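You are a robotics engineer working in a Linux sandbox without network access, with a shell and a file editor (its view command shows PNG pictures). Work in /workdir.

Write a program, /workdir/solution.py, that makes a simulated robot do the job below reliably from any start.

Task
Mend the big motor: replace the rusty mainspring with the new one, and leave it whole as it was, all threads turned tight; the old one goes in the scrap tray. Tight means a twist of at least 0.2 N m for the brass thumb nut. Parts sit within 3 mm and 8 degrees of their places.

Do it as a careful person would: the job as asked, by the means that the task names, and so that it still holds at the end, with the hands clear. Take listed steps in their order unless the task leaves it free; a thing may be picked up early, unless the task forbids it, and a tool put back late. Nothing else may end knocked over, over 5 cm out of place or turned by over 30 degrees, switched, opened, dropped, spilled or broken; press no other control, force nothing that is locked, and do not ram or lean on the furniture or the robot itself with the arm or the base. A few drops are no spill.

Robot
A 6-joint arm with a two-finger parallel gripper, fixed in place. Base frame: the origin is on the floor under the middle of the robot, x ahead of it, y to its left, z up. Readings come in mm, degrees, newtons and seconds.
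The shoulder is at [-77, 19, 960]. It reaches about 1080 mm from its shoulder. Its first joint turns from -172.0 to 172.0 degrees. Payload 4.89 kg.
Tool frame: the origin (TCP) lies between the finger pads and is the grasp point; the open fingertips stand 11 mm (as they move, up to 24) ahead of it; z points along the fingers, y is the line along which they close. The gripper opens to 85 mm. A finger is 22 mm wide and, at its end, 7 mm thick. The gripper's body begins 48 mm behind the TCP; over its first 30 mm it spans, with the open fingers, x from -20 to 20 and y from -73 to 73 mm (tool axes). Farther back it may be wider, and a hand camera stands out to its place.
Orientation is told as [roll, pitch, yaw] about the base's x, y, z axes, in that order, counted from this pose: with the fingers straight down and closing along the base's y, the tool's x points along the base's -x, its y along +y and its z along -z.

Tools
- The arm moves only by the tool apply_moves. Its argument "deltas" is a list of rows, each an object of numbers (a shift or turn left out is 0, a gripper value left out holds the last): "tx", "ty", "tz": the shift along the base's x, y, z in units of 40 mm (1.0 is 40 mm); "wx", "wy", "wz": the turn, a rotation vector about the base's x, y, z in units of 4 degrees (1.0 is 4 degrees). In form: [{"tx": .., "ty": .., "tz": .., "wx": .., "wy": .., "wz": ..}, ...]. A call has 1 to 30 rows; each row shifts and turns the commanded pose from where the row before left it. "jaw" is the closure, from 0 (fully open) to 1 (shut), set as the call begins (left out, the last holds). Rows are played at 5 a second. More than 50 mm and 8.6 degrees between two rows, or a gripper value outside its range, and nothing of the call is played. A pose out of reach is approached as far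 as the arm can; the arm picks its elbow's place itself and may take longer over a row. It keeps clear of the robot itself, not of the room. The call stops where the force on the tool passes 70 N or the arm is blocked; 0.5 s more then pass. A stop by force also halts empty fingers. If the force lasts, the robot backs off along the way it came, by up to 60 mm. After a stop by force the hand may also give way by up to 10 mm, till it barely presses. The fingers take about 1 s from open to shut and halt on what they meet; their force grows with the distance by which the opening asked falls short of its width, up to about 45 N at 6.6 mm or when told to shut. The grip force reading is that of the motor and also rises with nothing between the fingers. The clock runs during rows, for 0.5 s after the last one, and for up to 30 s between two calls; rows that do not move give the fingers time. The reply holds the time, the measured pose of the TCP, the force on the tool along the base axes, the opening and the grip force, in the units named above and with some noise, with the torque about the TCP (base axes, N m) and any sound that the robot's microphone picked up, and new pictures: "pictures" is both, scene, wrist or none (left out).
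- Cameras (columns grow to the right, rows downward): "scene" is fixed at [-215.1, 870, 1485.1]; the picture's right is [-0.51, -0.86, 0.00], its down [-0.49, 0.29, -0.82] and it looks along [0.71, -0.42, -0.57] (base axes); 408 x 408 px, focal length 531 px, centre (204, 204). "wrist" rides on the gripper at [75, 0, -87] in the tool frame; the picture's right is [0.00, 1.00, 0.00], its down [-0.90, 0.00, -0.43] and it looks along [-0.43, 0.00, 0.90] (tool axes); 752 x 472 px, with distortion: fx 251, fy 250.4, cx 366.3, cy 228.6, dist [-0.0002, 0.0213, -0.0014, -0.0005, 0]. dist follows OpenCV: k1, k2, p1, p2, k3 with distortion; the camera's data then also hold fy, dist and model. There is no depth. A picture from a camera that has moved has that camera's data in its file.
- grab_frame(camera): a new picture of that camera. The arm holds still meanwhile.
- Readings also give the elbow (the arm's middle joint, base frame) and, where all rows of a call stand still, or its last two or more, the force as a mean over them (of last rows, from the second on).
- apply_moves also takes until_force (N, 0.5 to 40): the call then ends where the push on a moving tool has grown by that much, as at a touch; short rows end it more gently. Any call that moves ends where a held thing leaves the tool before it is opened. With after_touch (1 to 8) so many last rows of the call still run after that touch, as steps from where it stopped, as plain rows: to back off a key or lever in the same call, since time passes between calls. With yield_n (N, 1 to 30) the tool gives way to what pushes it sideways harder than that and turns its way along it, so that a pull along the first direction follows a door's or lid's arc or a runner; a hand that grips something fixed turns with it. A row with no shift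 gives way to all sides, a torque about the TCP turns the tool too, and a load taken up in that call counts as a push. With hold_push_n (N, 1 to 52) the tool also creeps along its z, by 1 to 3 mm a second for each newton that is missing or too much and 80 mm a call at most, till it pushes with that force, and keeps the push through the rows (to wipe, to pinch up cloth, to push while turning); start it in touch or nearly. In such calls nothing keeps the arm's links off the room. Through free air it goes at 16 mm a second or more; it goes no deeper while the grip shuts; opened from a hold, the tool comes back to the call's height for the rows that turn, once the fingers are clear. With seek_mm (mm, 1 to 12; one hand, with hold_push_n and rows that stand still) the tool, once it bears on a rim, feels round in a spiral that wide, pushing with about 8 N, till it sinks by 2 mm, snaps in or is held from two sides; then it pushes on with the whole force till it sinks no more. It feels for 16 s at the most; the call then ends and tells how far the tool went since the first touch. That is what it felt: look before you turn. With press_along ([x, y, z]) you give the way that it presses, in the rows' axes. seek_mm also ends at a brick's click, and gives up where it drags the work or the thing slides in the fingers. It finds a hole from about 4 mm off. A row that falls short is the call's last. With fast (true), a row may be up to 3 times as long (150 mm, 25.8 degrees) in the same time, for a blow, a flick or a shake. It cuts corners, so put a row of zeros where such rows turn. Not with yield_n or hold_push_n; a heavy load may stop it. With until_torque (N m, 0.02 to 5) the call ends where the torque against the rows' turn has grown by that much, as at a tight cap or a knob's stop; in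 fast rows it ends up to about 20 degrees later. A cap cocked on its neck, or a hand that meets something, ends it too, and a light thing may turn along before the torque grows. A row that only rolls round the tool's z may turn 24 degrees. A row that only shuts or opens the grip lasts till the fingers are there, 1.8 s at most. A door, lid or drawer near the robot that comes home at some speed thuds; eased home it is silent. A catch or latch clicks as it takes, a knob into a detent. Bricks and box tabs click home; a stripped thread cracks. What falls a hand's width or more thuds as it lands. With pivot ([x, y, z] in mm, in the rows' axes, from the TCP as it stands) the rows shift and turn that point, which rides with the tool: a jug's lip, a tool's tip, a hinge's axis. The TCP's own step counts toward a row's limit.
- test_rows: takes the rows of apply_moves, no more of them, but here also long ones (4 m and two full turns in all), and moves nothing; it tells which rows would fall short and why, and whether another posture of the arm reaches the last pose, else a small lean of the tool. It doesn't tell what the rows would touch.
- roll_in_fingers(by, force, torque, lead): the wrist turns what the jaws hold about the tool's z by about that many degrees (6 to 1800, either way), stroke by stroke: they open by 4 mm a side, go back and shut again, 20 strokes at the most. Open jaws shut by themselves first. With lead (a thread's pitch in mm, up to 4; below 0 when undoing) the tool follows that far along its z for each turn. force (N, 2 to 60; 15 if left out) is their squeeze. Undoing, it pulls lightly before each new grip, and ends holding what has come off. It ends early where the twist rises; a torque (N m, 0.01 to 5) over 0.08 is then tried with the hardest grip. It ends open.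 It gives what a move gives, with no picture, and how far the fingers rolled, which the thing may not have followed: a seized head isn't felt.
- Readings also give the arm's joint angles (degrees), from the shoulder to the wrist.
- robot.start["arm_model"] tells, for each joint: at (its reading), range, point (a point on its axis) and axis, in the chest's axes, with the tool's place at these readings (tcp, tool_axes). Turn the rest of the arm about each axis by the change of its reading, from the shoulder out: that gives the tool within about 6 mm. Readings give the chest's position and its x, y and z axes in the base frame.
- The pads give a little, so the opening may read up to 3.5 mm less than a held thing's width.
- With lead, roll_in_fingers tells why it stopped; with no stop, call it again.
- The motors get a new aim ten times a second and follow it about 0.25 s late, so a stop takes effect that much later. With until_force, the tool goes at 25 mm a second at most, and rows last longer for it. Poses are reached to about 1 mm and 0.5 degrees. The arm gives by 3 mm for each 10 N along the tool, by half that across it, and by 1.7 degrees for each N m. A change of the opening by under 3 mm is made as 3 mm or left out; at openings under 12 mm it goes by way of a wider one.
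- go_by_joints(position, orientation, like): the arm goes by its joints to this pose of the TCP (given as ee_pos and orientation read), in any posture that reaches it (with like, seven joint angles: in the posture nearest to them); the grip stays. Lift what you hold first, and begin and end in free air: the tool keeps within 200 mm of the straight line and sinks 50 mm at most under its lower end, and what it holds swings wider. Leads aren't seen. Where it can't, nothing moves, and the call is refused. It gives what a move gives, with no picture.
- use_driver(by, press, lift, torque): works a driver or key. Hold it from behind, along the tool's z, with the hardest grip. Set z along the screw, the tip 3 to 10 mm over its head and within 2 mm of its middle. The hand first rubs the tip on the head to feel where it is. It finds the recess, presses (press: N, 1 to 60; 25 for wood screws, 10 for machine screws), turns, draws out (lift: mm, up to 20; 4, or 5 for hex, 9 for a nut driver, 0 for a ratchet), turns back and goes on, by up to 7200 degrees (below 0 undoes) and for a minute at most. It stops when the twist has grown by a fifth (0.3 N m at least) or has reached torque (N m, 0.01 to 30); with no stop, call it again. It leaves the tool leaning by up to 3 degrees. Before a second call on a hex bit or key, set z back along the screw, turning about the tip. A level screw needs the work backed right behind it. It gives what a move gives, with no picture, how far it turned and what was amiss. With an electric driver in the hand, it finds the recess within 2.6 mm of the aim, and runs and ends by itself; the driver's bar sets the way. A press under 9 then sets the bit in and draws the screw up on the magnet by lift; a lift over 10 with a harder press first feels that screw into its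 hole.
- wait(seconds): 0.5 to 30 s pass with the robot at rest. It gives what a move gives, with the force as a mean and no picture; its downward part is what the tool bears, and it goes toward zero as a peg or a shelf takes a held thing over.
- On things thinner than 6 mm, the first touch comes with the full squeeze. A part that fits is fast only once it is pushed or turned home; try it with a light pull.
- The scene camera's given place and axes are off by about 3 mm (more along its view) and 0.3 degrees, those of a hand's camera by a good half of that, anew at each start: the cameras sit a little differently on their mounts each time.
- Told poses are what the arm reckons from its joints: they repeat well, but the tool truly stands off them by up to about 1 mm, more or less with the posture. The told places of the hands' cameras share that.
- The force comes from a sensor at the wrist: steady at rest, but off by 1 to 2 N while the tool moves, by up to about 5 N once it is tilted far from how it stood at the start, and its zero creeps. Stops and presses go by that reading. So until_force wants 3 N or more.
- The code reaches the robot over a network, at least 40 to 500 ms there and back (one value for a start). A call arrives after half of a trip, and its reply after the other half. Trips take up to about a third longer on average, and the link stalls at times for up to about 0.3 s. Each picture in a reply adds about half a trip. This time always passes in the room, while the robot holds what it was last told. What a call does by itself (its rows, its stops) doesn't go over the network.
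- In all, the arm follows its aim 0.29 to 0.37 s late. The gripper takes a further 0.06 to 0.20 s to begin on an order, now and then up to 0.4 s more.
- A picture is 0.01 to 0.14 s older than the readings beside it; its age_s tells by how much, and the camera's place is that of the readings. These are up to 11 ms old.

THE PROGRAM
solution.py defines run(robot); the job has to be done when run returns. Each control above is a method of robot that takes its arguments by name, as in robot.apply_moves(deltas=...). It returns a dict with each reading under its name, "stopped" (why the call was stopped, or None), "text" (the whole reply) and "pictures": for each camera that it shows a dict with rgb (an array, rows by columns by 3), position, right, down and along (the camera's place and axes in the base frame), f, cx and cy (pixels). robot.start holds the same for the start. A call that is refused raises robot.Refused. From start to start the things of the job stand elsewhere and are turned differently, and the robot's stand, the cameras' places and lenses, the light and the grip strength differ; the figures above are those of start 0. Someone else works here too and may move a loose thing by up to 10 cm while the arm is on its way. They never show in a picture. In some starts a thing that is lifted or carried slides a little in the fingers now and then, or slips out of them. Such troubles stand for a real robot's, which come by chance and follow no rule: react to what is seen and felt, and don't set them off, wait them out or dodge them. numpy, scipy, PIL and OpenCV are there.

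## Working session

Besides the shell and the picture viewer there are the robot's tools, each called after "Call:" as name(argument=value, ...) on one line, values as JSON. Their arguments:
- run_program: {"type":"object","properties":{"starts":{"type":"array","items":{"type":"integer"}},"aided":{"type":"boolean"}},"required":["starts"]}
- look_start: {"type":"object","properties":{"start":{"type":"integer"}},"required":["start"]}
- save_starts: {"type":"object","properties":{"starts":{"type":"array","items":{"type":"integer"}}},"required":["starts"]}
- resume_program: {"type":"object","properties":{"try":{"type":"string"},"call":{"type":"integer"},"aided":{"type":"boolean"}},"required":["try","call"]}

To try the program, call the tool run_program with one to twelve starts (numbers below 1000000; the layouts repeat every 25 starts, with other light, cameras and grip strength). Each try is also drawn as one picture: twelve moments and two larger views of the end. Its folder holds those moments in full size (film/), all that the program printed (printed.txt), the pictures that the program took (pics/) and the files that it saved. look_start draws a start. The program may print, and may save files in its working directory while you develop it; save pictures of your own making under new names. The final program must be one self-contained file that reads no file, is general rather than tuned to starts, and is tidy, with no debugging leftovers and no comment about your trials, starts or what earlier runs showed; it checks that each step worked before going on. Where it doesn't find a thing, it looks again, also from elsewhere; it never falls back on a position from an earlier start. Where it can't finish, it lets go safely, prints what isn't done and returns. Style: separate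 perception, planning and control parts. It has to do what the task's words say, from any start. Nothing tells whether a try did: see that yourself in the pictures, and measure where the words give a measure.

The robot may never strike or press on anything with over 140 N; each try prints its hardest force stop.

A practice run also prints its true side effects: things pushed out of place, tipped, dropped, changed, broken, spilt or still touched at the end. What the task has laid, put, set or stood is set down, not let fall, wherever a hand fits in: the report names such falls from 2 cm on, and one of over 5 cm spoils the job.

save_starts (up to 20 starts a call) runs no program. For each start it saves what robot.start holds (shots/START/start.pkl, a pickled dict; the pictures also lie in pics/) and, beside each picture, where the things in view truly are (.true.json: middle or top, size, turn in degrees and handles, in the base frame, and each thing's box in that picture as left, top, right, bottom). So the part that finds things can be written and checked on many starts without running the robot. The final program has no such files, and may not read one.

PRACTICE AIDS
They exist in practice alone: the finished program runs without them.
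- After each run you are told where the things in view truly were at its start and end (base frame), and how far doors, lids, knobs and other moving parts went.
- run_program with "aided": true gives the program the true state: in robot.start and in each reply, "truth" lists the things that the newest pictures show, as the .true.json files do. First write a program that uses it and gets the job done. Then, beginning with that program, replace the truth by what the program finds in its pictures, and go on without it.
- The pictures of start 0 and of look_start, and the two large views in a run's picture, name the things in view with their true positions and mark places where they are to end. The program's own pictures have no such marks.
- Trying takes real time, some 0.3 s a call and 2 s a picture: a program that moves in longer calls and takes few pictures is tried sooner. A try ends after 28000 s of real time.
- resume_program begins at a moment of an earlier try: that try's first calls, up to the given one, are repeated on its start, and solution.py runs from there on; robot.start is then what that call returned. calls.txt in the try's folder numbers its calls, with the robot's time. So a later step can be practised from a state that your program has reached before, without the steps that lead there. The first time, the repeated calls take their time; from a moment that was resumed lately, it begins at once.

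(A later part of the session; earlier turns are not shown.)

```bash
cd /workdir; cat src/c_plan.py src/d_arm.py
```

```text
# ======================================================================================================
# Planning
# ======================================================================================================

FIRST_AXIS = np.array([60.0, 0.0, 960.0])
SIDE_OFFSET, WRIST_LINK, HAND_LENGTH, ARM_LENGTH = 134.0, 100.0, 242.0, 806.0
WRIST_RANGE = 162.0
CAMERA_AHEAD = 75.0
FINGER_PLAY = 18.0       # how much wider than a part the fingers open for it
TRAVEL_HEIGHT = 122.0    # of the tool over the bench, with empty fingers
CARRY_HEIGHT = 88.0      # of a held part's foot, to clear the motor's posts
HANGING_LENGTH, HANGING_ANGLE = 138.0, 95.0      # of the top plate, as it is turned over


@dataclass(frozen=True, eq=False)
class Pose:
    """A pose of the tool. It looks along its yaw, and a lean tips the fingers that way."""
    position: np.ndarray
    yaw: float
    lean: float = 0.0

    @property
    def axes(self):
        return turn("z", self.yaw) @ turn("y", -self.lean) @ np.diag([-1.0, 1.0, -1.0])

    def shifted(self, shift):
        return replace(self, position=self.position + shift)

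    def at(self, z):
        return replace(self, position=at_height(self.position, z))


def fingertips(opening):
    """How far the fingertips stand ahead of the tool's origin at this opening."""
    return 57.15 * np.sqrt(1 - (opening / 114.3 - 0.096) ** 2) - 33.6


def arm_plane(wrist):
    """The first joint's angle for this place of the wrist, and the wrist's distance in the arm's plane."""
    away = wrist - FIRST_AXIS
    distance = np.sqrt(max(flat(away) ** 2 - SIDE_OFFSET ** 2, 1.0))
    return bearing(away) - np.degrees(np.arctan2(SIDE_OFFSET, distance)), distance


def posture(pose):
    """For a pose: where the forearm ends in the arm's plane (distance and height), and the last joint's angle."""
    x, y, z = pose.axes.T
    wrist = pose.position - HAND_LENGTH * z
    first, distance = arm_plane(wrist)
    link = unit(np.cross(z, heading(first + 90)))
    forearm = (distance - WRIST_LINK * link @ heading(first), wrist[2] - WRIST_LINK * link[2])
    return forearm, bearing((-link @ x, link @ y))


def wrist_turn(pose):
    return posture(pose)[1]


def reachable(pose, wrist_rise=70.0):
    """Whether the arm takes this pose with its wrist so far above the tool."""
    (distance, height), last_joint = posture(pose)
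    stretch = np.hypot(distance, height - FIRST_AXIS[2])
    return 300 < stretch < ARM_LENGTH and abs(last_joint) < WRIST_RANGE and height > pose.position[2] + wrist_rise


def outward(point):
    return bearing(point - FIRST_AXIS)


def behind_robot(point, eye):
    """Whether the robot's own column stands in the line of sight to a point."""
    return min(flat(spot - FIRST_AXIS) for spot in np.linspace(eye, point, 50)) < 250


def within_reach(pose):
    """The pose, drawn toward the robot as far as the arm needs."""
    for _ in range(60):
        if reachable(pose):
            break
        pose = pose.shifted(-10 * heading(outward(pose.position)))
    return pose


def overlook(point, height):
    """A pose from which the camera sees the bench around the point, clear of the fingers."""
    yaw = outward(point)
    return within_reach(Pose(point + height * UP + (CAMERA_AHEAD - 0.25 * (height + 87)) * heading(yaw), yaw))


@dataclass(frozen=True, eq=False)
class Hold:
    """A part in the fingers: its foot in the tool's axes, the tool's turn and lean against it, and the opening."""
    part: Part
    foot: np.ndarray
    twist: float
    lean: float
    width: float

    def seen_at(self, place, position, axes):
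        """The hold, corrected by a sighting of the part while the tool stood as given."""
        return replace(self, foot=(place.foot - position) @ axes, twist=bearing(axes[:, 1]) - 90 - place.yaw)

    def pose_for(self, place):
        """The tool's pose that brings the part to that place."""
        pose = Pose(place.foot, place.yaw + self.twist, self.lean)
        return pose.shifted(-pose.axes @ self.foot)

    def place_at(self, position, axes):
        return Place(position + axes @ self.foot, bearing(axes[:, 1]) - 90 - self.twist)


def grasp_pose(part, place, yaw, lean=0.0):
    """The pose that takes the part with the lower corners of the fingertips at their proper height."""
    pose = Pose(place.point(up=part.tips + 11 * np.sin(np.radians(lean))), yaw, lean)
    pads = place.point(up=part.tips + 8)
    if lean:
        ahead = fingertips(part.width) - (pads[2] - pose.position[2]) / np.cos(np.radians(lean))
        return replace(pose, position=pads - ahead * pose.axes[:, 2])
    return pose.shifted(fingertips(part.width) * UP)


def planned_hold(part, place, grasp):
    return Hold(part, (place.foot - grasp.position) @ grasp.axes, grasp.yaw - place.yaw, grasp.lean, part.width)


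def working_yaw(motor):
    """The hand's turn for work on the motor: the fingers close across it."""
    ends = (motor.yaw + 180, motor.yaw)
    return next(yaw for yaw in ends if abs(wrist_turn(Pose(motor.foot, yaw))) < 135)


class Bench:
    """A map of the bare bench around the motor."""

    def __init__(self, middle):
        self.grid = Grid(middle, 300, 2.0)
        self.cell_points = self.grid.points()[..., :2]
        self.bare = np.zeros(self.cell_points.shape[:2], bool)
        self.seen = self.bare.copy()
        self.edges = []

    def update(self, view):
        bare, shown = bare_bench(view, self.grid)
        shown &= np.linalg.norm(self.cell_points - view.origin[:2], axis=-1) < 1.3 * (view.origin - self.grid.middle)[2]
        self.bare = np.where(shown, bare, self.bare)
        self.seen |= shown
        self.edges += bench_edges(self.bare, self.seen, self.grid)

    def edge_distance(self, points):
        """How far points lie inside the bench's nearest edge."""
        distances = [offset - points[..., :2] @ normal for normal, offset in self.edges]
        return np.min(distances + [np.full(points.shape[:-1], 1000.0)], axis=0)

    def mark(self, place, size, bare):
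        self.bare[self.grid.covered(place, size)] = bare

    def clearance(self, things):
        """A function that tells the free room around points, given (place, size) of the things known."""
        free = self.bare & (self.edge_distance(self.cell_points) > 0)
        for place, size in things:
            free &= ~self.grid.covered(place, size)
        room = ndimage.distance_transform_edt(free) * self.grid.cell
        return lambda points: ndimage.map_coordinates(room, self.grid.cells(points).T[::-1], order=1)


def choose_spot(hold, motor, room, edge_distance):
    """A free place on the bench for a held part: near the motor, away from the edge, well within reach."""
    part = hold.part
    along, across = (axis.ravel() for axis in np.meshgrid(np.arange(-340, 341, 10.0), np.arange(-200, 201, 10.0)))
    spots = motor.point(along[:, None], across[:, None])
    spine, half_width = ((-52, -26, 0, 26, 52), part.width / 2) if part is PLATE else ((0,), part.radius)
    gap = np.min([room(spots + offset * heading(motor.yaw)) for offset in spine], axis=0) - half_width
    finger = (part.width + FINGER_PLAY + 8) / 2 * heading(motor.yaw + 90)
    finger_gap = np.minimum(room(spots + finger), room(spots - finger))
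    costs = (np.hypot(along - part.along, across) + 12 * np.maximum(30 - gap, 0)
             + 1.2 * np.maximum(110 - edge_distance(spots), 0))
    for margin in (8, 2):
        for yaw in (motor.yaw, motor.yaw + 180):
            free = (gap > margin) & (finger_gap > margin + 2)
            for offset in range(40, 221, 30) if hold.lean < -30 else ():
                under_hand = spots + offset * heading(yaw + hold.twist)
                free &= room(under_hand) > 14 + 2 * margin if offset <= 100 else ~over_posts(under_hand, motor, 45)
            for foot in spots[free][np.argsort(costs[free])]:
                low = hold.pose_for(Place(foot + 10 * heading(outward(foot)), yaw))
                high = low.shifted(100 * UP)
                if reachable(low) and reachable(high) and reachable(replace(high, lean=0.0)):
                    return Place(foot, yaw)
    raise Trouble(f"there is no free room on the bench for the {part.name}")


def choose_grasp(part, place, motor, room):
    """The grasp with room for the fingers that is nearest to the one wanted on the motor."""
    wanted = working_yaw(motor) + (place.yaw - motor.yaw if part is PLATE else 0.0)
    yaws = wanted + (np.array([0, 180]) if part is PLATE else np.arange(0, 360, 15))
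    side = (part.width + FINGER_PLAY) / 2
    best, least = None, np.inf
    for lean in (0, 8, 14, 20, 26, 32, 38):
        for yaw in yaws:
            pose = grasp_pose(part, place, yaw, lean)
            if not (reachable(pose) and reachable(pose.at(motor.foot[2] + TRAVEL_HEIGHT))):
                continue
            hand = Place(place.foot, yaw)
            fingers = [hand.point(x, sign * (side + y)) for x in (-9, 9) for y in (3, 9) for sign in (-1, 1)]
            bulk = [hand.point(0, sign * (side + 30)) for sign in (-1, 1)]
            bulk += [pose.position - CAMERA_AHEAD * heading(yaw)] if lean else []
            crowding = np.maximum(3 - room(fingers), 0).sum() + sum(over_posts(point, motor) for point in bulk) * 10
            cost = 10 * crowding + (60 + 2 * lean if lean else 0) + abs(wrap(yaw - wanted)) / 6
            if cost < least:
                best, least = pose, cost
    if best is None:
        raise Trouble(f"the {part.name} is out of reach")
    return best


def stray_grasps(part, lie, motor, room):
    """Ways to take a fallen part, as (pose, its width there, hold), the best first.

    Taken across its widest step it can be turned toward upright; any other way it is only moved into the open.
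    """
    _, bottom, top = max(part.steps)
    ways = []
    for yaw in np.arange(0, 360, 10.0):
        across = heading(yaw + 90)
        left, right = extent(part, lie, across), extent(part, lie, -across)
        step = ((bottom + top) / 2 - part.height / 2) * lie.axis
        hand, half = Place(lie.middle + step + ((left - right) / 2 - step @ across) * across, yaw), (left + right) / 2
        fingers = [hand.point(x, sign * (half + y)) for x in (-9, 9) for y in (6, 15) for sign in (-1, 1)]
        bulk = [hand.point(x, sign * (half + y)) for x, y in ((-9, 12), (9, 12), (0, 38)) for sign in (-1, 1)]
        for lean in (0, 12, 25):
            pose = Pose(hand.foot, yaw, lean)
            along = pose.axes[:, 2]
            depth = min(7.0, (hand.foot[2] - underside(part, lie) - 1.5 - 11 * flat(along)) / -along[2])
            pose = pose.shifted((depth - fingertips(2 * half)) * along)
            if depth < -1 or not (reachable(pose) and reachable(pose.at(motor.foot[2] + TRAVEL_HEIGHT))):
                continue
            hold, tilt = righting_hold(part, lie, pose, working_yaw(motor) - motor.yaw)
            behind = [hand.point(-back * lean / 25) for back in (40, 80, 120)]
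            crowding = np.maximum(5 - room(fingers), 0).sum() + 40 * over_posts(np.array(bulk + behind), motor, 5).sum()
            cost = 2 * crowding + min(max(tilt - 10, 0) + 200 * abs(lie.axis @ across), 90 + tilt / 3) + 0.4 * lean
            ways.append((cost, pose, 2 * half, hold))
    if not ways:
        raise Trouble(f"the {part.name} is out of reach")
    return [way[1:] for way in sorted(ways, key=lambda way: way[0])]


def righting_hold(part, lie, grasp, twist):
    """The hold that brings a part grasped so nearest to upright, and the tilt that is left.

    Its foot is the lowest point of part and fingertips, under the part's middle.
    """
    def carried(pose):
        rotation = pose.axes @ grasp.axes.T
        return Lie(pose.position + rotation @ (lie.middle - grasp.position), rotation @ lie.axis)

    pose = min((replace(grasp, lean=lean) for lean in np.arange(-60, 26, 5.0)),
               key=lambda pose: carried(pose).tilt + 0.1 * abs(pose.lean))
    along = pose.axes[:, 2]
    tips = pose.position[2] + fingertips(2 * max(part.steps)[0]) * along[2] - 11 * flat(along)
    foot = at_height(carried(pose).middle, min(tips, underside(part, carried(pose))))
    narrowest = min(part.width, part.height)
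    return Hold(part, (foot - pose.position) @ pose.axes, twist, pose.lean, narrowest), carried(pose).tilt


def fallen_plate_grasps(lie, motor, room):
    """Ways to take the top plate across its width as it lies, as (pose, width, hold), the best first."""
    ways = []
    lowest = at_height(lie.middle, lie.middle[2] - PLATE.height / 2 - PLATE_SIZE[0] / 2 * abs(lie.axis[2]))
    for along in (0, 30, -30, 60, -60):
        under = lie.middle + along * lie.axis - PLATE.height / 2 * UP
        place = Place(at_height(under, max(under[2], motor.foot[2] + 1)), bearing(lie.axis))
        pose = choose_grasp(PLATE, place, motor, room)
        hold = planned_hold(PLATE, Place(lowest, place.yaw), pose)
        sides_over_posts = over_posts(np.array([place.point(0, side) for side in (-45, 45)]), motor, 0).sum()
        ways.append((abs(along) + 100 * sides_over_posts, pose, PLATE.width, hold))
    return [way[1:] for way in sorted(ways, key=lambda way: way[0])]


def turning_over(place, motor):
    """How to turn the upturned top plate end over end on its spot.

    Gives the grasp near one end, and the pose in which the plate hangs just past plumb over where that end lay.
    """
    ends = [Place(place.foot - PLATE_SIZE[0] / 2 * heading(yaw), yaw) for yaw in (place.yaw, place.yaw + 180)]
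    for lean in (25, 15):
        for near, far in ((0, 0), (1, 1), (0, 1), (1, 0)):
            grasp = grasp_pose(PLATE, Place(ends[near].point(PLATE_SIZE[0] - HANGING_LENGTH)), ends[near].yaw, lean)
            raised = Pose(ends[far].point(up=HANGING_LENGTH + 35), ends[far].yaw, lean - HANGING_ANGLE)
            camera = grasp.position - (CAMERA_AHEAD + lean) * heading(grasp.yaw)
            if reachable(grasp) and reachable(raised, wrist_rise=30.0) and not over_posts(camera, motor):
                return grasp, raised
    raise Trouble("there is no room to turn the top plate over")


def over_posts(points, motor, margin=14.0):
    local = (points - motor.foot)[..., :2] @ turn("z", motor.yaw)[:2, :2]
    return (np.abs(local) < np.divide(PLATE_SIZE, 2) + margin).all(-1)


def choose_scrap_spot(hold, tray):
    """How to hold the spring and where to stand it in the tray, with room for the fingers to open."""
    for lean in (0, 6, 12, 18):
        tipped = replace(hold, lean=hold.lean + lean)
        middle = tray.point(up=TRAY_FLOOR + hold.part.radius * np.sin(np.radians(lean)))
        for inset in (0, 8):
            for skew in (0, 20, -20, 40, -40):
                spots = [Place(middle - inset * heading(outward(middle)), tray.yaw + side + skew - hold.twist)
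                         for side in (90, -90)]
                for spot in sorted(spots, key=lambda spot: abs(wrist_turn(tipped.pose_for(spot)))):
                    if reachable(tipped.pose_for(spot)) and reachable(tipped.pose_for(spot).shifted(85 * UP)):
                        return tipped, spot
    raise Trouble("the scrap tray is out of reach")


def search_pattern(part):
    """Small shifts (along, across, turn) to try where a part does not go onto its post at once."""
    rings = [(radius * np.cos(angle), radius * np.sin(angle), 0.0) for radius, count in ((0.7, 6), (1.4, 8))
             for angle in np.arange(count) * 2 * np.pi / count]
    turns = [(0.0, 0.0, 0.5), (0.0, 0.0, -0.5)] if part is PLATE else []
    return [(0.0, 0.0, 0.0)] * 2 + turns + rings


# ======================================================================================================
# Control
# ======================================================================================================

def row(shift=(0, 0, 0), rotation=(0, 0, 0)):
    values = np.r_[np.divide(shift, 40.0), np.divide(rotation, 4.0)]
    return dict(zip(("tx", "ty", "tz", "wx", "wy", "wz"), map(float, values)))


class Arm:
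    """The robot's controls in terms of poses, with its last readings."""

    def __init__(self, robot):
        self.robot = robot
        self.reply = robot.start
        self.mount = np.zeros(6)
        self.hold = None
        picture = robot.start["pictures"]["wrist"]
        self.camera_offset = (picture["position"] - self.position) @ View(picture).told_axes

    @property
    def position(self):
        return np.array(self.reply["ee_pos"], float)

    @property
    def axes(self):
        return turn("xyz", self.reply["orientation"]) @ np.diag([-1.0, 1.0, -1.0])

    @property
    def pose(self):
        axes = self.axes
        return Pose(self.position, bearing(axes[:, 1]) - 90, float(np.degrees(np.arcsin(-axes[2, 0]))))

    @property
    def opening(self):
        return self.reply["gripper_width"]

    @property
    def force(self):
        return np.array(self.reply.get("mean force", self.reply["force"]), float)

    @property
    def held_place(self):
        return self.hold.place_at(self.position, self.axes)

    def play(self, rows, **options):
        for first in range(0, len(rows), 30):
            self.reply = self.robot.apply_moves(deltas=rows[first:first + 30], **options)
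            if self.reply["stopped"]:
                break
        stopped = self.reply["stopped"]
        if self.hold and (self.opening < self.hold.width - 5 or "left the tool" in (stopped or "")):
            dropped = Dropped(self.hold.part, self.held_place)
            self.release(dropped.part.width + FINGER_PLAY)
            raise dropped
        return stopped

    def rows_to(self, goal, speed):
        """Rows that ease from the present pose to the goal, turning the wrist the way that it is free."""
        start, axes = self.pose, self.axes
        joints = self.reply["joint angles"]
        sweep = joints[6] - wrist_turn(goal) + wrap(arm_plane(goal.position)[0] - joints[0])
        swing = sweep + wrap(goal.yaw - start.yaw - sweep)
        way, tip = goal.position - start.position, goal.lean - start.lean
        count = int(max(np.linalg.norm(way) / speed, (np.hypot(swing, tip) + 2) / 7.5) + 1)
        pace = np.minimum(1.0, np.minimum(np.arange(1, count + 3), np.arange(count + 2, 0, -1)) / 2.0)
        pace = pace / pace.sum() if count > 1 else np.ones(1)
        rows = []
        for share, done in zip(pace, np.cumsum(pace)):
            then = Pose(goal.position, start.yaw + done * swing, start.lean + done * tip).axes
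            rows.append(row(share * way, Rotation.from_matrix(then @ axes.T).as_rotvec(degrees=True)))
            axes = then
        return rows

    def move(self, goal, speed=35.0, opening=None):
        """Go through free air, at so many mm a row."""
        options = {} if opening is None else {"jaw": float(np.clip(1 - opening / 85.0, 0, 1))}
        for _ in range(3):
            stopped = self.play(self.rows_to(goal, speed) + [row()], **options)
            if np.linalg.norm(goal.position - self.position) < 3:
                return
            if stopped and "left the tool" not in stopped:
                break
        raise Trouble("the arm did not get where it was sent")

    def travel(self, goal, height, opening=None):
        """Go up to at least this height, over to the goal, and down or up to it; the hand turns upright."""
        speed = 25.0 if self.hold else 35.0
        if self.position[2] < height - 2:
            self.move(within_reach(self.pose.at(height)), speed)
        over = goal.at(max(height, goal.position[2]))
        if max(abs(self.pose.lean), abs(goal.lean)) > 4 and abs(wrap(goal.yaw - self.pose.yaw)) > 10:
            for pose in (self.pose, over):
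                self.move(within_reach(replace(pose, lean=0.0)), speed, opening)
        if goal.position[2] < height - 2:
            self.move(within_reach(over), speed, opening)
        self.move(goal, speed, opening)

    def swing_to(self, goal):
        """Go to a pose high over the bench, round the robot's column if it lies far to one side."""
        first, last = outward(self.position), outward(goal.position)
        height = max(self.position[2], goal.position[2])
        for yaw in np.linspace(first, last, int(abs(last - first) / 50) + 2)[1:-1]:
            self.move(Pose(at_height(FIRST_AXIS + 650 * heading(yaw), height), yaw))
        self.move(goal)

    def settle(self, goal, tolerance=0.35):
        """Go closely to a pose. Each move lands a little off anew, so a miss is corrected only in part."""
        for _ in range(4):
            miss = goal.position - self.position
            twist = Rotation.from_matrix(goal.axes @ self.axes.T).as_rotvec(degrees=True)
            worst = max(flat(miss), abs(miss[2]) / 2, np.linalg.norm(twist))
            if worst < tolerance:
                return
            if worst > 1.2:
                self.move(goal)
            else:
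                self.play([row(0.6 * miss, 0.6 * twist), row()])

    def feel(self, shift, force, step=2.0):
        """Move until a touch of this force; tells whether there was one."""
        count = int(np.clip(np.linalg.norm(shift) / step + 1, 1, 30))
        return bool(self.play([row(np.divide(shift, count))] * count, until_force=force))

    def swing_down(self, length, start, lean):
        """Lower the fingertips along an arc of this radius, from an angle over the bench behind them to near
        level ahead, while the hand comes to this lean."""
        pose, angles = self.pose, np.radians(np.linspace(start, 176, 21))
        arc = length * (np.outer(-np.cos(angles), heading(pose.yaw)) + np.outer(np.sin(angles), UP))
        tip = (pose.lean - lean) / 20 * heading(pose.yaw + 90)
        pads = (fingertips(self.opening) - 5) * self.axes[:, 2]
        self.play([row(step, tip) for step in np.diff(arc, axis=0)], pivot=pads.tolist(), until_force=30)

    def grip(self, opening):
        self.play([row()] * 3, jaw=float(np.clip(1 - opening / 85.0, 0, 1)))

    def release(self, opening):
        self.hold = None
        self.grip(opening)

    def unload(self, zero):
        """Rise until the tool no longer presses."""
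        for _ in range(4):
            self.play([row()] * 2)
            push = self.force[2] - zero
            if push < 2:
                return
            self.play([row(0.3 * push / 4 * UP)] * 4)

    def twist(self, by=0.0):
        """Turn about the vertical; gives the moment against a clockwise turn."""
        self.play([row(rotation=(0, 0, by / 2))] * 2)
        return self.reply["moment"][2]

    def roll(self, by, **options):
        self.reply = self.robot.roll_in_fingers(by=by, **options)
        return self.reply["stopped"] or ""

    def look(self):
        """A picture from the hand, placed by the tool's own reading so that the two agree."""
        self.play([row()], pictures="wrist")
        picture = self.reply["pictures"]["wrist"]
        position = self.position + View(picture).told_axes @ self.camera_offset
        return View({**picture, "position": position}, self.mount)

    def look_from_scene(self):
        return View(self.robot.grab_frame(camera="scene")["pictures"]["scene"])
```

```bash
cd /workdir; cat src/a_parts.py; cat dev/rec.py
```

```text
"""Mend the big clockwork motor: strip it, swap the mainspring, and build it up again.

Lengths are in mm and angles in degrees. The file has five parts: the things of the job, perception,
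planning, control, and the job itself. The motor's own frame lies on the bench under its middle, with
its first axis along the top plate, pointing away from the winding knob.
"""
from dataclasses import dataclass, replace

import cv2
import numpy as np
from scipy import ndimage
from scipy.optimize import least_squares, minimize
from scipy.signal import fftconvolve
from scipy.spatial.transform import Rotation

UP = np.array([0.0, 0.0, 1.0])


class Trouble(Exception):
    """A step did not work out."""


class Missing(Trouble):
    """A thing was looked for everywhere in vain."""


class Dropped(Trouble):
    """The fingers lost a part, at about this place."""

    def __init__(self, part, place):
        super().__init__(f"the {part.name} slipped out of the fingers")
        self.part, self.place = part, place


def heading(yaw):
    return np.array([np.cos(np.radians(yaw)), np.sin(np.radians(yaw)), 0.0])


def bearing(vector):
    return float(np.degrees(np.arctan2(vector[1], vector[0])))


def wrap(angle, period=360.0):
    return (angle + period / 2) % period - period / 2


def flat(vector):
    return float(np.hypot(vector[0], vector[1]))


def at_height(point, z):
    return np.array([point[0], point[1], z], float)


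def unit(vector):
    return vector / max(np.linalg.norm(vector), 1e-9)


def turn(axis, angle):
    return Rotation.from_euler(axis, angle, degrees=True).as_matrix()


@dataclass(frozen=True, eq=False)
class Place:
    """Where an upright thing stands: the middle of its foot, and its turn about the vertical."""
    foot: np.ndarray
    yaw: float = 0.0

    def point(self, along=0.0, across=0.0, up=0.0):
        return self.foot + along * heading(self.yaw) + across * heading(self.yaw + 90) + up * UP


@dataclass(frozen=True, eq=False)
class Lie:
    """How a round thing lies, upright or not: its middle, and its axis from foot to top."""
    middle: np.ndarray
    axis: np.ndarray

    @property
    def tilt(self):
        return float(np.degrees(np.arctan2(flat(self.axis), self.axis[2])))


# ======================================================================================================
# The things of the job
# ======================================================================================================

@dataclass(frozen=True, eq=False)
class Edge:
    """A level edge of a thing: its height over the foot, and points on it with their outward normals."""
    height: float
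    points: np.ndarray
    normals: np.ndarray
    weight: float = 1.0
    blur: float = 0.0
    near_side: bool = False


def circles(height, radius, centres=((0.0, 0.0),), **details):
    angles = np.linspace(0, 2 * np.pi, int(24 * radius) + 24, endpoint=False)
    ring = np.column_stack([np.cos(angles), np.sin(angles)])
    points = np.concatenate([np.asarray(centre) + radius * ring for centre in centres])
    return Edge(height, points, np.tile(ring, (len(centres), 1)), **details)


def sides(height, axis, distance, stretch, **details):
    """Two straight edges that face along an axis at that distance, each stretch mirrored about the axis."""
    steps = np.arange(*stretch, 0.25)
    points = np.array([(side * distance, end * step) for side in (-1, 1) for end in (-1, 1) for step in steps])
    normals = np.sign(points) * (1, 0)
    order = [axis, 1 - axis]
    return Edge(height, points[:, order], normals[:, order], **details)


@dataclass(frozen=True, eq=False)
class Part:
    """A part that comes off the motor. Heights are counted from its own foot unless they say otherwise."""
    name: str
    edges: tuple
    clear_score: float   # how well its edges fit at the least when it is in plain view
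    colour: str
    steps: tuple         # of a round part: radius, bottom and top of each cylinder that it is made of ...
    bores: tuple         # ... radius and height of each open end of its bore ...
    rests: tuple         # ... and the tilts at which it can lie on the bench
    radius: float        # of the room that it takes on the bench
    height: float
    width: float         # between the fingers
    tips: float          # height of the fingertips in the grasp
    along: float         # its place in the motor's frame ...
    seat: float          # ... the height of its foot there, over the bench ...
    entries: tuple       # ... the heights at which its foot meets the tip of a post ...
    drive: float = 0.0   # ... and how far it must be screwed or pressed down from where it comes to rest


ARBOR, PIN, STUD = -24.0, 12.5, 63.5
MOTOR_SIZE = (170.0, 104.0)
PLATE_SIZE, PLATE_TOP = (152.0, 50.8), 58.0
PLATE_HOLES = np.array([[(i - 5.5) * 12.7, (j - 1.5) * 12.7] for i in range(12) for j in range(4)])
TRAY_SIZE, TRAY_FLOOR, TRAY_HEIGHT = (115.0, 100.0), 4.0, 24.0

HOLE = (circles(0.0, 2.05),)
BASE = (sides(9.0, 0, 84.7, (36, 48)), sides(9.0, 1, 51.7, (0, 80)))
PLATE_KEY = (circles(11.8, 3.2, [(ARBOR, 0)]), circles(11.8, 2.8, [(PIN, 0)]))

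KNOB = Part("winding knob", (circles(17.4, 14.0), circles(0.0, 14.4, weight=0.5, blur=0.5, near_side=True)),
            clear_score=0.53, colour="black",
            steps=((14.6, 0.0, 15.1), (13.2, 15.1, 19.1)), bores=((2.0, 0.0),), rests=(0, 90, 180),
            radius=15.0, height=19.2, width=30.0, tips=3.0, along=ARBOR, seat=62.0, entries=(76.0,), drive=3.0)
NUTS = tuple(Part(name, (circles(12.9, 11.9, blur=0.5), circles(12.9, 3.2)),
                  clear_score=0.46, colour="brass",
                  steps=((7.0, 0.0, 4.0), (12.3, 4.0, 13.0)), bores=((3.2, 0.0), (3.2, 13.0)), rests=(0, 90, 180),
                  radius=12.5, height=12.9, width=24.8, tips=2.0, along=along, seat=58.0, entries=(67.0,), drive=6.0)
             for name, along in (("first thumb nut", -STUD), ("second thumb nut", STUD)))
PLATE = Part("top plate", (circles(11.8, 2.05, PLATE_HOLES), sides(12.0, 0, 76.0, (0, 23), weight=0.25),
                           sides(12.0, 1, 25.4, (0, 74), weight=0.25)),
             clear_score=0.5, colour="green", steps=(), bores=(), rests=(),
             radius=80.0, height=12.0, width=50.7, tips=1.5, along=0.0, seat=46.0, entries=(66.0, 57.0))
UPTURNED_PLATE = replace(PLATE, edges=(circles(1.0, 2.05, PLATE_HOLES), PLATE.edges[2]))
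RATCHET = Part("ratchet wheel", (circles(18.9, 8.0), circles(19.7, 3.5)),
               clear_score=0.45, colour="steel",
               steps=((12.9, 0.0, 5.9), (7.7, 5.9, 19.5)), bores=((3.2, 0.0), (3.2, 19.5)), rests=(0, 111, 180),
               radius=14.0, height=19.7, width=16.0, tips=8.0, along=ARBOR, seat=33.7, entries=(76.0,))
WHEEL = Part("train wheel", (circles(36.9, 7.0, weight=0.5), circles(37.7, 2.95), circles(23.5, 20.4, blur=0.7)),
             clear_score=0.45, colour="brass",
             steps=((7.9, 0.0, 19.5), (20.9, 19.5, 23.2), (6.8, 23.2, 37.3)),
             bores=((2.9, 0.0), (2.9, 37.3)), rests=(0, 57, 135, 180),
             radius=21.5, height=37.7, width=13.9, tips=24.5, along=PIN, seat=15.7, entries=(62.0,))
OLD_SPRING = Part("rusty mainspring", (circles(18.0, 25.6), circles(18.0, 5.2), circles(18.0, 3.1)),
                  clear_score=0.41, colour="rust",
                  steps=((29.0, 0.0, 3.5), (25.8, 3.5, 18.0)), bores=((3.1, 0.0), (3.1, 18.0)), rests=(0, 180),
                  radius=30.0, height=18.2, width=52.0, tips=5.0, along=ARBOR, seat=15.7, entries=(76.0,))
NEW_SPRING = replace(OLD_SPRING, name="new mainspring", clear_score=0.62, colour="blue",
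                     edges=(circles(18.1, 24.4), circles(17.5, 6.1), circles(18.1, 3.5)))
STACK = (KNOB, *NUTS, PLATE, RATCHET, WHEEL)    # what has to come off to get at the mainspring, in that order


def footprint(part):
    return PLATE_SIZE if part is PLATE else part.radius


def extent(part, lie, direction):
    """How far a round part reaches from its middle in a direction."""
    along = lie.axis @ direction
    return max((z - part.height / 2) * along + radius * np.sqrt(max(1 - along ** 2, 0))
               for radius, *ends in part.steps for z in ends)


def underside(part, lie):
    return lie.middle[..., 2] - extent(part, lie, -UP)


import pickle, time
class Rec:
    def __init__(s, robot):
        s.r = robot; s.start = robot.start; s.Refused = robot.Refused; s.log = [('start', {}, robot.start)]; s.truth = {}
    def __getattr__(s, name):
        def call(**kw):
            r = getattr(s.r, name)(**kw); s.log.append((name, kw, r)); return r
        return call
    def save(s, **extra):
        pickle.dump(dict(log=s.log, **extra), open('out.pkl', 'wb'))
```

```bash
cd /workdir; cat src/b_see.py
```

```text
# ======================================================================================================
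# Perception
# ======================================================================================================

FINGER_ROW = 262    # above this row the hand camera's picture is free of the fingers


class View:
    """A picture with its camera. The mount is the camera's true shift and turn from its told place."""

    def __init__(self, picture, mount=(0, 0, 0, 0, 0, 0)):
        self.rgb = picture["rgb"]
        self.told_origin = np.asarray(picture["position"], float)
        self.told_axes = np.column_stack([picture["right"], picture["down"], picture["along"]])
        self.focal = np.array([picture["f"], picture.get("fy", picture["f"])])
        self.centre = np.array([picture["cx"], picture["cy"]])
        self.distortion = np.asarray(picture.get("dist", np.zeros(5)), float)
        self.remount(mount)

    def remount(self, mount):
        self.origin = self.told_origin + self.told_axes @ mount[:3]
        self.axes = self.told_axes @ Rotation.from_rotvec(mount[3:6], degrees=True).as_matrix()

    def project(self, points):
        local = (np.asarray(points, float) - self.origin) @ self.axes
        depth = np.maximum(local[..., 2], 1.0)
        x, y = local[..., 0] / depth, local[..., 1] / depth
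        k1, k2, p1, p2, k3 = self.distortion
        r2 = np.minimum(x * x + y * y, 9.0)
        gain = 1 + r2 * (k1 + r2 * (k2 + r2 * k3))
        bent = np.stack([x * gain + 2 * p1 * x * y + p2 * (r2 + 2 * x * x),
                         y * gain + 2 * p2 * x * y + p1 * (r2 + 2 * y * y)], -1)
        return bent * self.focal + self.centre

    def pixel_size(self, point):
        return float((point - self.origin) @ self.axes[:, 2] / self.focal[0])

    def behind(self, point, z):
        """Where the line of sight through a point meets this height."""
        return self.origin + (point - self.origin) * (z - self.origin[2]) / (point[2] - self.origin[2])

    def plan_view(self, grid, last_row=None, image=None):
        """The picture, or another in its stead, laid onto a level grid; and the cells shown above a row."""
        pixels = self.project(grid.points()).astype(np.float32)
        rows, columns = self.rgb.shape[:2]
        shown = ((pixels >= 1) & (pixels <= (columns - 2, (last_row or rows) - 2))).all(-1)
        plan = cv2.remap(self.rgb if image is None else image, pixels[..., 0], pixels[..., 1], cv2.INTER_CUBIC,
                         borderMode=cv2.BORDER_REPLICATE)
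        return plan.astype(np.float32), shown


@dataclass(frozen=True, eq=False)
class Grid:
    """Square cells on a level plane; half counts the cells from the middle to each side."""
    middle: np.ndarray
    half: int
    cell: float

    def point(self, column, row):
        column, row = np.broadcast_arrays(column, row)
        return self.middle + self.cell * np.stack([column - self.half, row - self.half, 0 * row], -1)

    def points(self):
        cells = np.arange(2 * self.half + 1)
        return self.point(cells[None, :], cells[:, None])

    def cells(self, points):
        return (np.asarray(points)[..., :2] - self.middle[:2]) / self.cell + self.half

    def covered(self, place, size):
        """The cells under a thing: size is its length and width, or the radius of a round one."""
        local = (self.points() - place.foot)[..., :2] @ turn("z", place.yaw)[:2, :2]
        if np.ndim(size):
            return (np.abs(local) <= np.divide(size, 2)).all(-1)
        return np.linalg.norm(local, axis=-1) <= size


# ---- Edges -------------------------------------------------------------------------------------------

def edge_directions(image, sigma):
    """Each cell's edge normal as a complex number of twice its angle, near unit size on a clear edge."""
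    smooth = cv2.GaussianBlur(np.sqrt(image + 4), (0, 0), sigma)
    slope = (cv2.Sobel(smooth, cv2.CV_32F, 1, 0) + 1j * cv2.Sobel(smooth, cv2.CV_32F, 0, 1)) * (sigma / 8)
    doubled = (slope * slope).sum(-1)
    size = np.abs(doubled)
    return doubled / ((size + 0.03) ** 0.75 * (size + 1.0) ** 0.25)


def stamp(points, normals, half):
    """A kernel that sums how well edge directions agree with these normals at these offsets, in cells."""
    kernel = np.zeros((2 * half + 1, 2 * half + 1), np.complex64)
    values = agreement_weights(normals)
    corner, share = np.divmod(points + half, 1.0)
    for step in ((0, 0), (0, 1), (1, 0), (1, 1)):
        columns, rows = (corner + step).astype(int).T
        np.add.at(kernel, (rows, columns), values * np.where(step, share, 1 - share).prod(1))
    return kernel[::-1, ::-1]


def agreement_weights(normals):
    """Each normal counts by its length."""
    lengths = np.hypot(*normals.T) + 1e-9
    return (normals[:, 0] - 1j * normals[:, 1]) ** 2 / lengths / lengths.sum()


def edge_template(edge, yaw, to_camera, grid):
    rotation = turn("z", yaw)[:2, :2]
    points, normals = edge.points @ rotation.T, edge.normals @ rotation.T
    if edge.near_side:
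        facing = normals @ to_camera[:2] >= 0.3 * flat(to_camera)
        points, normals = points[facing], normals[facing]
    return stamp(points / grid.cell, normals, grid.half)


def edge_scorer(view, edges, grid, last_row=None):
    """A function of the yaw that tells how well the edges fit (0 to 1) with the foot in each cell."""
    layers = []
    for edge in edges:
        layer = Grid(grid.middle + edge.height * UP, int(np.hypot(*edge.points.T).max() / grid.cell) + 4, grid.cell)
        image, shown = view.plan_view(replace(layer, half=layer.half + grid.half), last_row)
        sigma = np.hypot(0.7 * max(view.pixel_size(layer.middle), grid.cell), edge.blur) / grid.cell
        layers.append((edge, layer, edge_directions(image, sigma) * shown))

    def scores(yaw):
        fits = [fftconvolve(directions, edge_template(edge, yaw, view.origin - layer.middle, layer), "valid").real
                for edge, layer, directions in layers]
        return np.average(fits, axis=0, weights=[edge.weight for edge in edges])

    return scores


def vertex(before, at, after):
    """Where the parabola through three evenly spaced values peaks, from the middle one."""
    bend = before - 2 * at + after
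    return float(np.clip(0.5 * (before - after) / bend, -1, 1)) if bend < 0 else 0.0


def summit(scores, grid):
    row, column = np.unravel_index(np.argmax(scores), scores.shape)
    if not (0 < row < 2 * grid.half and 0 < column < 2 * grid.half):
        return grid.point(column, row), 0.0
    point = grid.point(column + vertex(*scores[row, column - 1:column + 2]),
                       row + vertex(*scores[row - 1:row + 2, column]))
    return point, float(scores[row, column])


def match(view, edges, place, search, cell=0.25, swing=0.0, last_row=None):
    """The place near the given one at which the edges fit best, and how well they do."""
    grid = Grid(place.foot, int(search / cell) + 1, cell)
    scorer = edge_scorer(view, edges, grid, last_row)
    step = 1.2 * cell
    yaws = place.yaw + step * np.arange(-np.ceil(swing / step), np.ceil(swing / step) + 1)
    fits = [summit(scorer(yaw), grid) for yaw in yaws]
    scores = [score for _, score in fits]
    best = int(np.argmax(scores))
    if not 0 < best < len(yaws) - 1:
        return Place(fits[best][0], yaws[best]), scores[best]
    yaw = yaws[best] + step * vertex(*scores[best - 1:best + 2])
    foot, score = summit(scorer(yaw), grid)
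    return Place(foot, yaw), score


# ---- Colours -----------------------------------------------------------------------------------------

def tint(image, sigma=0.8):
    """Red and blue against green, and the brightness, all as logarithms."""
    red, green, blue = np.moveaxis(np.log(np.maximum(cv2.GaussianBlur(image, (0, 0), sigma), 0) + 6), -1, 0)
    return np.stack([red - green, blue - green, green], -1)


def tint_around(view, point, inner, outer):
    """The middling tint in a level ring around a point."""
    grid = Grid(point, 24, outer / 24)
    distance = np.linalg.norm(grid.points() - point, axis=-1)
    return np.median(tint(view.plan_view(grid)[0])[(distance >= inner) & (distance <= outer)], axis=0)


def usual_light(view):
    return np.log(np.median(view.rgb[:FINGER_ROW, :, 1]) + 6)


def disc(diameter):
    return cv2.getStructuringElement(cv2.MORPH_ELLIPSE, (int(diameter) | 1,) * 2)


def borders(view, colour, grid, last_row=None):
    """The borders of the green or the red patches, in cells of the grid."""
    image, shown = view.plan_view(grid, last_row)
    red, blue, _ = np.moveaxis(tint(image), -1, 0)
    mask = (red < -0.1) & (blue < 0.03) if colour == "green" else (red > 0.45) & (blue > -0.3)
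    mask = cv2.morphologyEx((mask & shown).astype(np.uint8), cv2.MORPH_OPEN, disc(3))
    mask = cv2.morphologyEx(mask, cv2.MORPH_CLOSE, disc(12 / grid.cell))
    return cv2.findContours(mask, cv2.RETR_EXTERNAL, cv2.CHAIN_APPROX_SIMPLE)[0]


def patches(view, colour, grid, size, last_row=None, tolerance=1.0):
    """Green or red patches that are about as large as the given box, the best fitting first."""
    found = []
    for border in borders(view, colour, grid, last_row):
        middle, box, angle = cv2.minAreaRect(border)
        misfit = np.abs(np.log((np.sort(box)[::-1] + 1) * grid.cell / size)).sum()
        if misfit < tolerance:
            found.append((misfit, Place(grid.point(*middle), angle + (90 if box[1] > box[0] else 0))))
    return [place for _, place in sorted(found, key=lambda item: item[0])]


def has_colour(view, part, place):
    """Whether the top of a part in that place would show the right colour; brass may glare white."""
    red, blue, light = tint_around(view, place.point(up=part.height), 4, min(part.width / 2 - 1, 22))
    warm, dark = red - blue > 0.48, light < usual_light(view) - 0.25
    return {"black": dark and not warm, "steel": not warm, "brass": warm or light > np.log(200),
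            "rust": warm and dark, "blue": blue > red}[part.colour]


# ---- The bench ---------------------------------------------------------------------------------------

def bare_bench(view, grid):
    """The cells in which the picture shows nothing but the bench, and the cells that it shows at all.

    A wooden floor may have nearly the bench's colour, so any sharp change of colour counts as not bare.
    """
    image, shown = view.plan_view(grid, FINGER_ROW)
    tints = tint(cv2.morphologyEx(image, cv2.MORPH_CLOSE, disc(10 / grid.cell)), 3.0 / grid.cell)
    near = shown & (np.linalg.norm(grid.points()[..., :2] - view.origin[:2], axis=-1) < 260)
    bright = near & (tints[..., 2] >= np.median(tints[near][:, 2]))
    red, blue, light = np.moveaxis(tints - np.median(tints[bright], axis=0), -1, 0)
    like = (red / 0.2) ** 2 + (blue / 0.3) ** 2 + (np.minimum(light, 0) / 0.7) ** 2 < 1
    change = np.hypot(*np.gradient(red - blue, grid.cell))
    lines, count = ndimage.label(change > 0.016, np.ones((3, 3)))
    sharp = np.r_[False, ndimage.maximum(change, lines, np.arange(1, count + 1)) > 0.03]
    return like & ~sharp[lines] & shown, shown


def bench_edges(bare, seen, grid):
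    """The long straight borders of the bare cells, each as its outward normal and its offset along that."""
    border = bare & ndimage.binary_dilation(seen & ~bare)
    lines = cv2.HoughLines(border.astype(np.uint8), 2, np.radians(0.5), int(330 / grid.cell))
    edges = []
    for distance, angle in [] if lines is None else lines[:, 0]:
        normal = np.array([np.cos(angle), np.sin(angle)])
        away = (distance - grid.half * normal.sum()) * grid.cell
        normal *= np.sign(away)
        if abs(away) > 90 and all(normal @ other < 0.9 for other, _ in edges):
            edges.append((normal, normal @ grid.middle[:2] + abs(away)))
    return edges


def sight_tray(view, around, tolerance=1.0):
    """The scrap tray's place, if the picture shows a red patch of its size."""
    for patch in patches(view, "red", Grid(around + TRAY_HEIGHT * UP, 330, 1.5), TRAY_SIZE, FINGER_ROW, tolerance):
        return Place(at_height(patch.foot, around[2]), patch.yaw)
    return None


# ---- Loose parts -------------------------------------------------------------------------------------

def fit_plate(view, edges, guess):
    """The top plate's place and score. Its holes repeat, so the fit moves on while a neighbour is better."""
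    for _ in range(10):
        before, (guess, _) = guess, match(view, edges, guess, 20.0, cell=0.6, swing=5.0)
        if flat(guess.foot - before.foot) < 6:
            break
    return match(view, edges, guess, 1.5, cell=0.25, swing=0.9)


def sight_part(view, part, guess, search, between_fingers=False):
    """The part's place, if it is seen upright near the guess."""
    place, score = match(view, part.edges, guess, search) if part.steps else fit_plate(view, part.edges, guess)
    return place if score > (0.6 if between_fingers else 1.0) * part.clear_score else None


def plate_way_round(view, place):
    """The top plate's place, turned end for end if its holes for the arbor and the pin say so."""
    ends = [place, Place(place.foot, place.yaw + 180)]
    return max(ends, key=lambda end: match(view, PLATE_KEY, end, 0.8)[1])


def likely_places(view, part, grid):
    """Where in a wide view the part may stand, the likeliest place first."""
    if part is PLATE:
        found = patches(view, "green", replace(grid, middle=grid.middle + part.height * UP), PLATE_SIZE)
        return [Place(patch.foot - part.height * UP, patch.yaw) for patch in found]
    scores = edge_scorer(view, part.edges, grid, FINGER_ROW)(0.0)
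    peaks = (scores == ndimage.maximum_filter(scores, int(20 / grid.cell))) & (scores > 0.45 * part.clear_score)
    found = [Place(grid.point(column, row)) for row, column in np.argwhere(peaks)[np.argsort(-scores[peaks])]]
    return [place for place in found if has_colour(view, part, place)]


# ---- Parts that have fallen --------------------------------------------------------------------------

def new_things(before, after, grid, known):
    """Points at which two views from one pose differ, other than by the known (part, place) pairs.

    The poses never quite agree, so the old picture is tried both fixed to the bench and fixed to the hand.
    """
    image, shown = after.plan_view(grid)
    olds = [tint(old) for old, _ in (before.plan_view(grid), after.plan_view(grid, image=before.rgb))]
    new = tint(image)
    new -= np.median((new - olds[0])[shown], axis=0)
    slack = disc(4 / grid.cell)
    excess = [np.maximum(new - cv2.dilate(old, slack), cv2.erode(old, slack) - new).clip(0) for old in olds]
    changed = shown & (np.linalg.norm(np.divide(excess, (0.07, 0.14, 0.5)), axis=-1).min(0) > 1)
    for part, place in known:
        for height in np.linspace(0, part.height, 3):
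            cast = Place(after.behind(place.point(up=height), grid.middle[2]), place.yaw)
            changed &= ~grid.covered(cast, np.add(footprint(part), 5))
    changed = cv2.morphologyEx(changed.astype(np.uint8), cv2.MORPH_OPEN, disc(6 / grid.cell))
    changed = cv2.morphologyEx(changed, cv2.MORPH_CLOSE, disc(12 / grid.cell))
    _, _, boxes, middles = cv2.connectedComponentsWithStats(changed)
    return [grid.point(*middle) for middle, box in zip(middles[1:], boxes[1:]) if 80 < box[4] * grid.cell ** 2 < 6000]


def outline(part, slant):
    """The edges of a round part that show to an eye on its y side, at this angle from its axis (radians).

    They are its rims and the streaks of light along its flanks, and come as points a millimetre apart,
    counted from the part's middle, with their directions. Bores count thrice, as they tell the ends apart.
    """
    points, directions = [], []
    rims = [(radius, z) for radius, *ends in part.steps for z in ends]
    rims = [rim for last, rim in zip([(0, 0)] + rims, rims) if flat(np.subtract(rim, last)) > 2]
    for radius, z in rims + 3 * list(part.bores):
        angles = np.arange(0, 2 * np.pi, 1 / radius)
        points += [np.column_stack([radius * np.cos(angles), radius * np.sin(angles), z + 0 * angles])]
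        directions += [np.column_stack([-np.sin(angles), np.cos(angles), 0 * angles])]
    flanks = [(radius * np.cos(angle), radius * np.sin(angle), z) for radius, bottom, top in part.steps
              for angle in np.linspace(0, np.pi, 6) for z in np.arange(bottom + 0.5, top)]
    points, directions = np.concatenate(points + [flanks]), np.concatenate(directions + [[UP] * len(flanks)])
    x, y, z = points.T
    sine, cosine = np.sin(slant) + 1e-6, np.cos(slant) + 1e-6
    hidden = np.zeros(len(points), bool)
    for radius, bottom, top in part.steps:
        enter, leave = np.sort([(bottom + 0.2 - z) / cosine, (top - 0.2 - z) / cosine], axis=0)
        nearest = np.clip(-y / sine, np.maximum(enter, 0), leave)
        hidden |= (leave > 0) & (np.hypot(x, y + nearest * sine) < radius - 0.2)
    return points[~hidden] - part.height / 2 * UP, directions[~hidden]


def drawn_outline(view, part, lie):
    """The pixels and normals of a round part's edges in a view, and a weight that grows with their length."""
    to_eye = unit(view.origin - lie.middle)
    side = unit(np.cross(to_eye + 1e-6, lie.axis))
    axes = np.array([side, np.cross(lie.axis, side), lie.axis])
    points, directions = outline(part, np.arccos(np.clip(to_eye @ lie.axis, -1, 1)))
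    pixels = view.project(lie.middle + points @ axes)
    along = view.project(lie.middle + (points + 0.1 * directions) @ axes) - pixels
    length = 10 * np.hypot(*along.T).sum() * view.pixel_size(lie.middle)
    return pixels, along[:, ::-1] * (1, -1), np.sqrt(length / (16 * part.radius))


def trial_axes(part):
    """Directions all over the sphere, with those among them at which the part rests on the bench."""
    tilts = sorted({*part.rests, *range(12, 180, 13)})
    return [turn("yz", (tilt, yaw)) @ UP for tilt in tilts
            for yaw in np.linspace(0, 360, int(30 * np.sin(np.radians(tilt))) + 1, endpoint=False)]


class LieFinder:
    """Fits a round part's outline to several views of it, on a bench at that level."""

    def __init__(self, views, part, level):
        self.views, self.part, self.level = views, part, level
        images = [view.rgb.astype(np.float32) for view in views]
        self.fields = [edge_directions(image, 0.9) for image in images]
        self.lights = [tint(image, 3.0)[..., 2] - usual_light(view) for image, view in zip(images, views)]

    def bright_as_it_should_be(self, middles):
        light = np.mean([ndimage.map_coordinates(light, view.project(middles).T[::-1], order=1)
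                         for view, light in zip(self.views, self.lights)], axis=0)
        return {"brass": light > -0.9, "black": light < -0.4}.get(self.part.colour, True)

    def likelihood(self, lie):
        """How likely a lie is: most of all at rest on the bench, least of all sunk into it."""
        gap = underside(self.part, lie) - self.level
        unrest = (gap / 2.5) ** 2 + min(abs(lie.tilt - rest) / 10 for rest in self.part.rests) ** 2
        return np.interp(gap, (-8, -2), (0.5, 1.0)) * (0.85 + 0.15 * np.exp(-unrest))

    def rough_lies(self, middles):
        """For each direction of the part's axis, the best of the given middles: (score, lie) pairs."""
        part, around, windows = self.part, middles.mean(0), []
        for view in self.views:
            centre = view.project(around)
            offsets = np.round(view.project(middles) - centre).astype(int)
            reach = np.abs(offsets).max()
            half = int(1.6 * np.hypot(part.radius, part.height / 2) / view.pixel_size(around)) + 3
            crop = cv2.getRectSubPix(view.rgb, (2 * (reach + half) + 1,) * 2, tuple(centre), patchType=cv2.CV_32F)
            windows.append((view, centre, half, edge_directions(crop, 1.2), tuple((offsets + reach).T[::-1])))
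        plausible, found = self.bright_as_it_should_be(middles), []
        for axis in trial_axes(part):
            scores = 0
            for view, centre, half, directions, cells in windows:
                pixels, normals, weight = drawn_outline(view, part, Lie(around, axis))
                scores += weight * fftconvolve(directions, stamp(pixels - centre, normals, half), "valid").real[cells]
            scores *= plausible * self.likelihood(Lie(middles, axis)) / len(windows)
            found.append((scores.max(), Lie(middles[np.argmax(scores)], axis)))
        return found

    def score(self, lie):
        fits = []
        for view, field in zip(self.views, self.fields):
            pixels, normals, weight = drawn_outline(view, self.part, lie)
            fits.append(weight * ndimage.map_coordinates(field, pixels.T[::-1], order=1) @ agreement_weights(normals))
        return float(np.mean(fits).real * self.likelihood(lie) * np.all(self.bright_as_it_should_be(lie.middle[None])))

    def refine(self, rough):
        across = np.linalg.svd(rough.axis[None])[2][1:]

        def lie_for(state):
            return Lie(rough.middle + state[:3], unit(rough.axis + state[3:] @ across / 15))

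        options = {"initial_simplex": np.vstack([np.zeros(5), 1.2 * np.eye(5)]), "xatol": 0.1, "fatol": 0.002}
        best = minimize(lambda state: -self.score(lie_for(state)), np.zeros(5), method="Nelder-Mead", options=options)
        return lie_for(best.x)

    def find_near(self, line):
        """How the part lies, if the views show it near a line, given as points from the bench upward."""
        span = np.arange(-1, 1.01, 0.05) * (10 + 0.6 * self.part.radius)
        middles = (line[:, None] + [(x, y, 0) for x in span for y in span]).reshape(-1, 3)
        starts = []
        for layer in np.array_split(middles, 2):
            taken = []
            for _, lie in sorted(self.rough_lies(layer), key=lambda found: -found[0]):
                if len(taken) < 7 and all(lie.axis @ other.axis < 0.8 for other in taken):
                    taken.append(lie)
            starts += taken
        lie = max(map(self.refine, starts), key=self.score)
        return lie if self.score(lie) > 0.18 else None


def sight_fallen_plate(views, guess):
    """The top plate's middle, and its axis along its length, from its green outline in several views."""
    corners = np.array(np.meshgrid(*[(-0.5, 0.5)] * 3)).reshape(3, -1).T * (*PLATE_SIZE, PLATE.height)
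    fan = np.array([heading(yaw)[:2] for yaw in range(0, 360, 15)]).T
    grid, reaches = Grid(guess.point(up=PLATE.height), 150, 1.0), []
    for view in views:
        found = borders(view, "green", grid)
        if not found:
            return None
        reaches.append((view.project(grid.point(*max(found, key=cv2.contourArea)[:, 0].T)) @ fan).max(0))

    def misses(state):
        points = state[:3] + corners @ turn("xyz", state[3:]).T
        return np.concatenate([(view.project(points) @ fan).max(0) - reach for view, reach in zip(views, reaches)])

    fits = [least_squares(misses, np.r_[grid.middle, roll, 0, guess.yaw], loss="soft_l1") for roll in (-50, 0, 50)]
    best = min(fits, key=lambda fit: fit.cost)
    return Lie(best.x[:3], turn("xyz", best.x[3:])[:, 0]) if np.median(np.abs(best.fun)) < 3 else None


# ---- The motor and the camera's mount ----------------------------------------------------------------

def sight_motor(view, guess):
    """The whole motor's place from one view above it, if its top plate is seen near the guess."""
    top = Place(guess.point(up=PLATE_TOP), guess.yaw)
    for patch in patches(view, "green", Grid(top.foot, 160, 1.0), PLATE_SIZE) + [top]:
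        start = Place(patch.foot - PLATE.height * UP, patch.yaw)
        plate, score = match(view, PLATE.edges, start, 22.0, cell=0.7, swing=10.0)
        if score > 0.25:
            ends = [Place(plate.foot - PLATE.seat * UP, plate.yaw + half_turn) for half_turn in (0, 180)]
            knobs = [match(view, KNOB.edges, Place(end.point(ARBOR, 0, KNOB.seat)), 4.0)[1] for end in ends]
            return ends[int(np.argmax(knobs))]
    return None


def sight_base(view, guess):
    """The place of the motor's base from a view straight above it, whatever parts are on it."""
    for search, swing in ((5.0, 2.0), (110.0, 30.0)):
        rough, _ = match(view, BASE, guess, search, cell=0.6 + search / 100, swing=swing)
        place, score = match(view, BASE, rough, 1.5, cell=0.25, swing=0.9)
        if score > 0.35:
            return place
    return None


def fit_mount(views, motor):
    """The hand camera's mount and the motor's place that best explain the top plate's holes.

    Upright views cannot tell the camera's height on the hand from the bench's, so it is left as told.
    """
    holes = [hole for hole in PLATE_HOLES
             if np.hypot(abs(hole[0]) - STUD, hole[1]) > 15 and np.hypot(hole[0] - ARBOR, hole[1]) > 18]
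    along_hand = UP @ views[0].told_axes

    def hole_points(state):
        place = Place(state[6:9], state[9])
        return np.array([place.point(*hole, PLATE_TOP - 0.2) for hole in holes])

    def misses(state, seen):
        points = hole_points(state)
        for view in views:
            view.remount(state)
        return np.concatenate([view.project(points[found]) - pixels for view, (found, pixels) in zip(views, seen)])

    def costs(state, seen, scale):
        miss = misses(state, seen)
        tempered = miss / (1 + (miss ** 2).sum(1, keepdims=True) / scale ** 2) ** 0.4
        return np.r_[tempered.ravel(), state[:3] / 5, state[3:6] / 0.2, 10 * state[:3] @ along_hand]

    state = np.r_[np.zeros(6), motor.foot, motor.yaw]
    for search in (5.0, 2.0, 1.2):
        seen = []
        for view in views:
            view.remount(state)
            fits = [match(view, HOLE, Place(point), search, cell=0.2) for point in hole_points(state)]
            found = [i for i, (_, score) in enumerate(fits) if score > 0.3]
            seen.append((found, view.project(np.reshape([fits[i][0].foot for i in found], (-1, 3)))))
        state = least_squares(costs, state, args=(seen, 0.4 * search)).x
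    if np.sum(np.hypot(*misses(state, seen).T) < 0.7) < 10 * len(views):
        raise Trouble("the top plate's holes were not seen clearly")
    return state[:6], Place(state[6:9], state[9])
```

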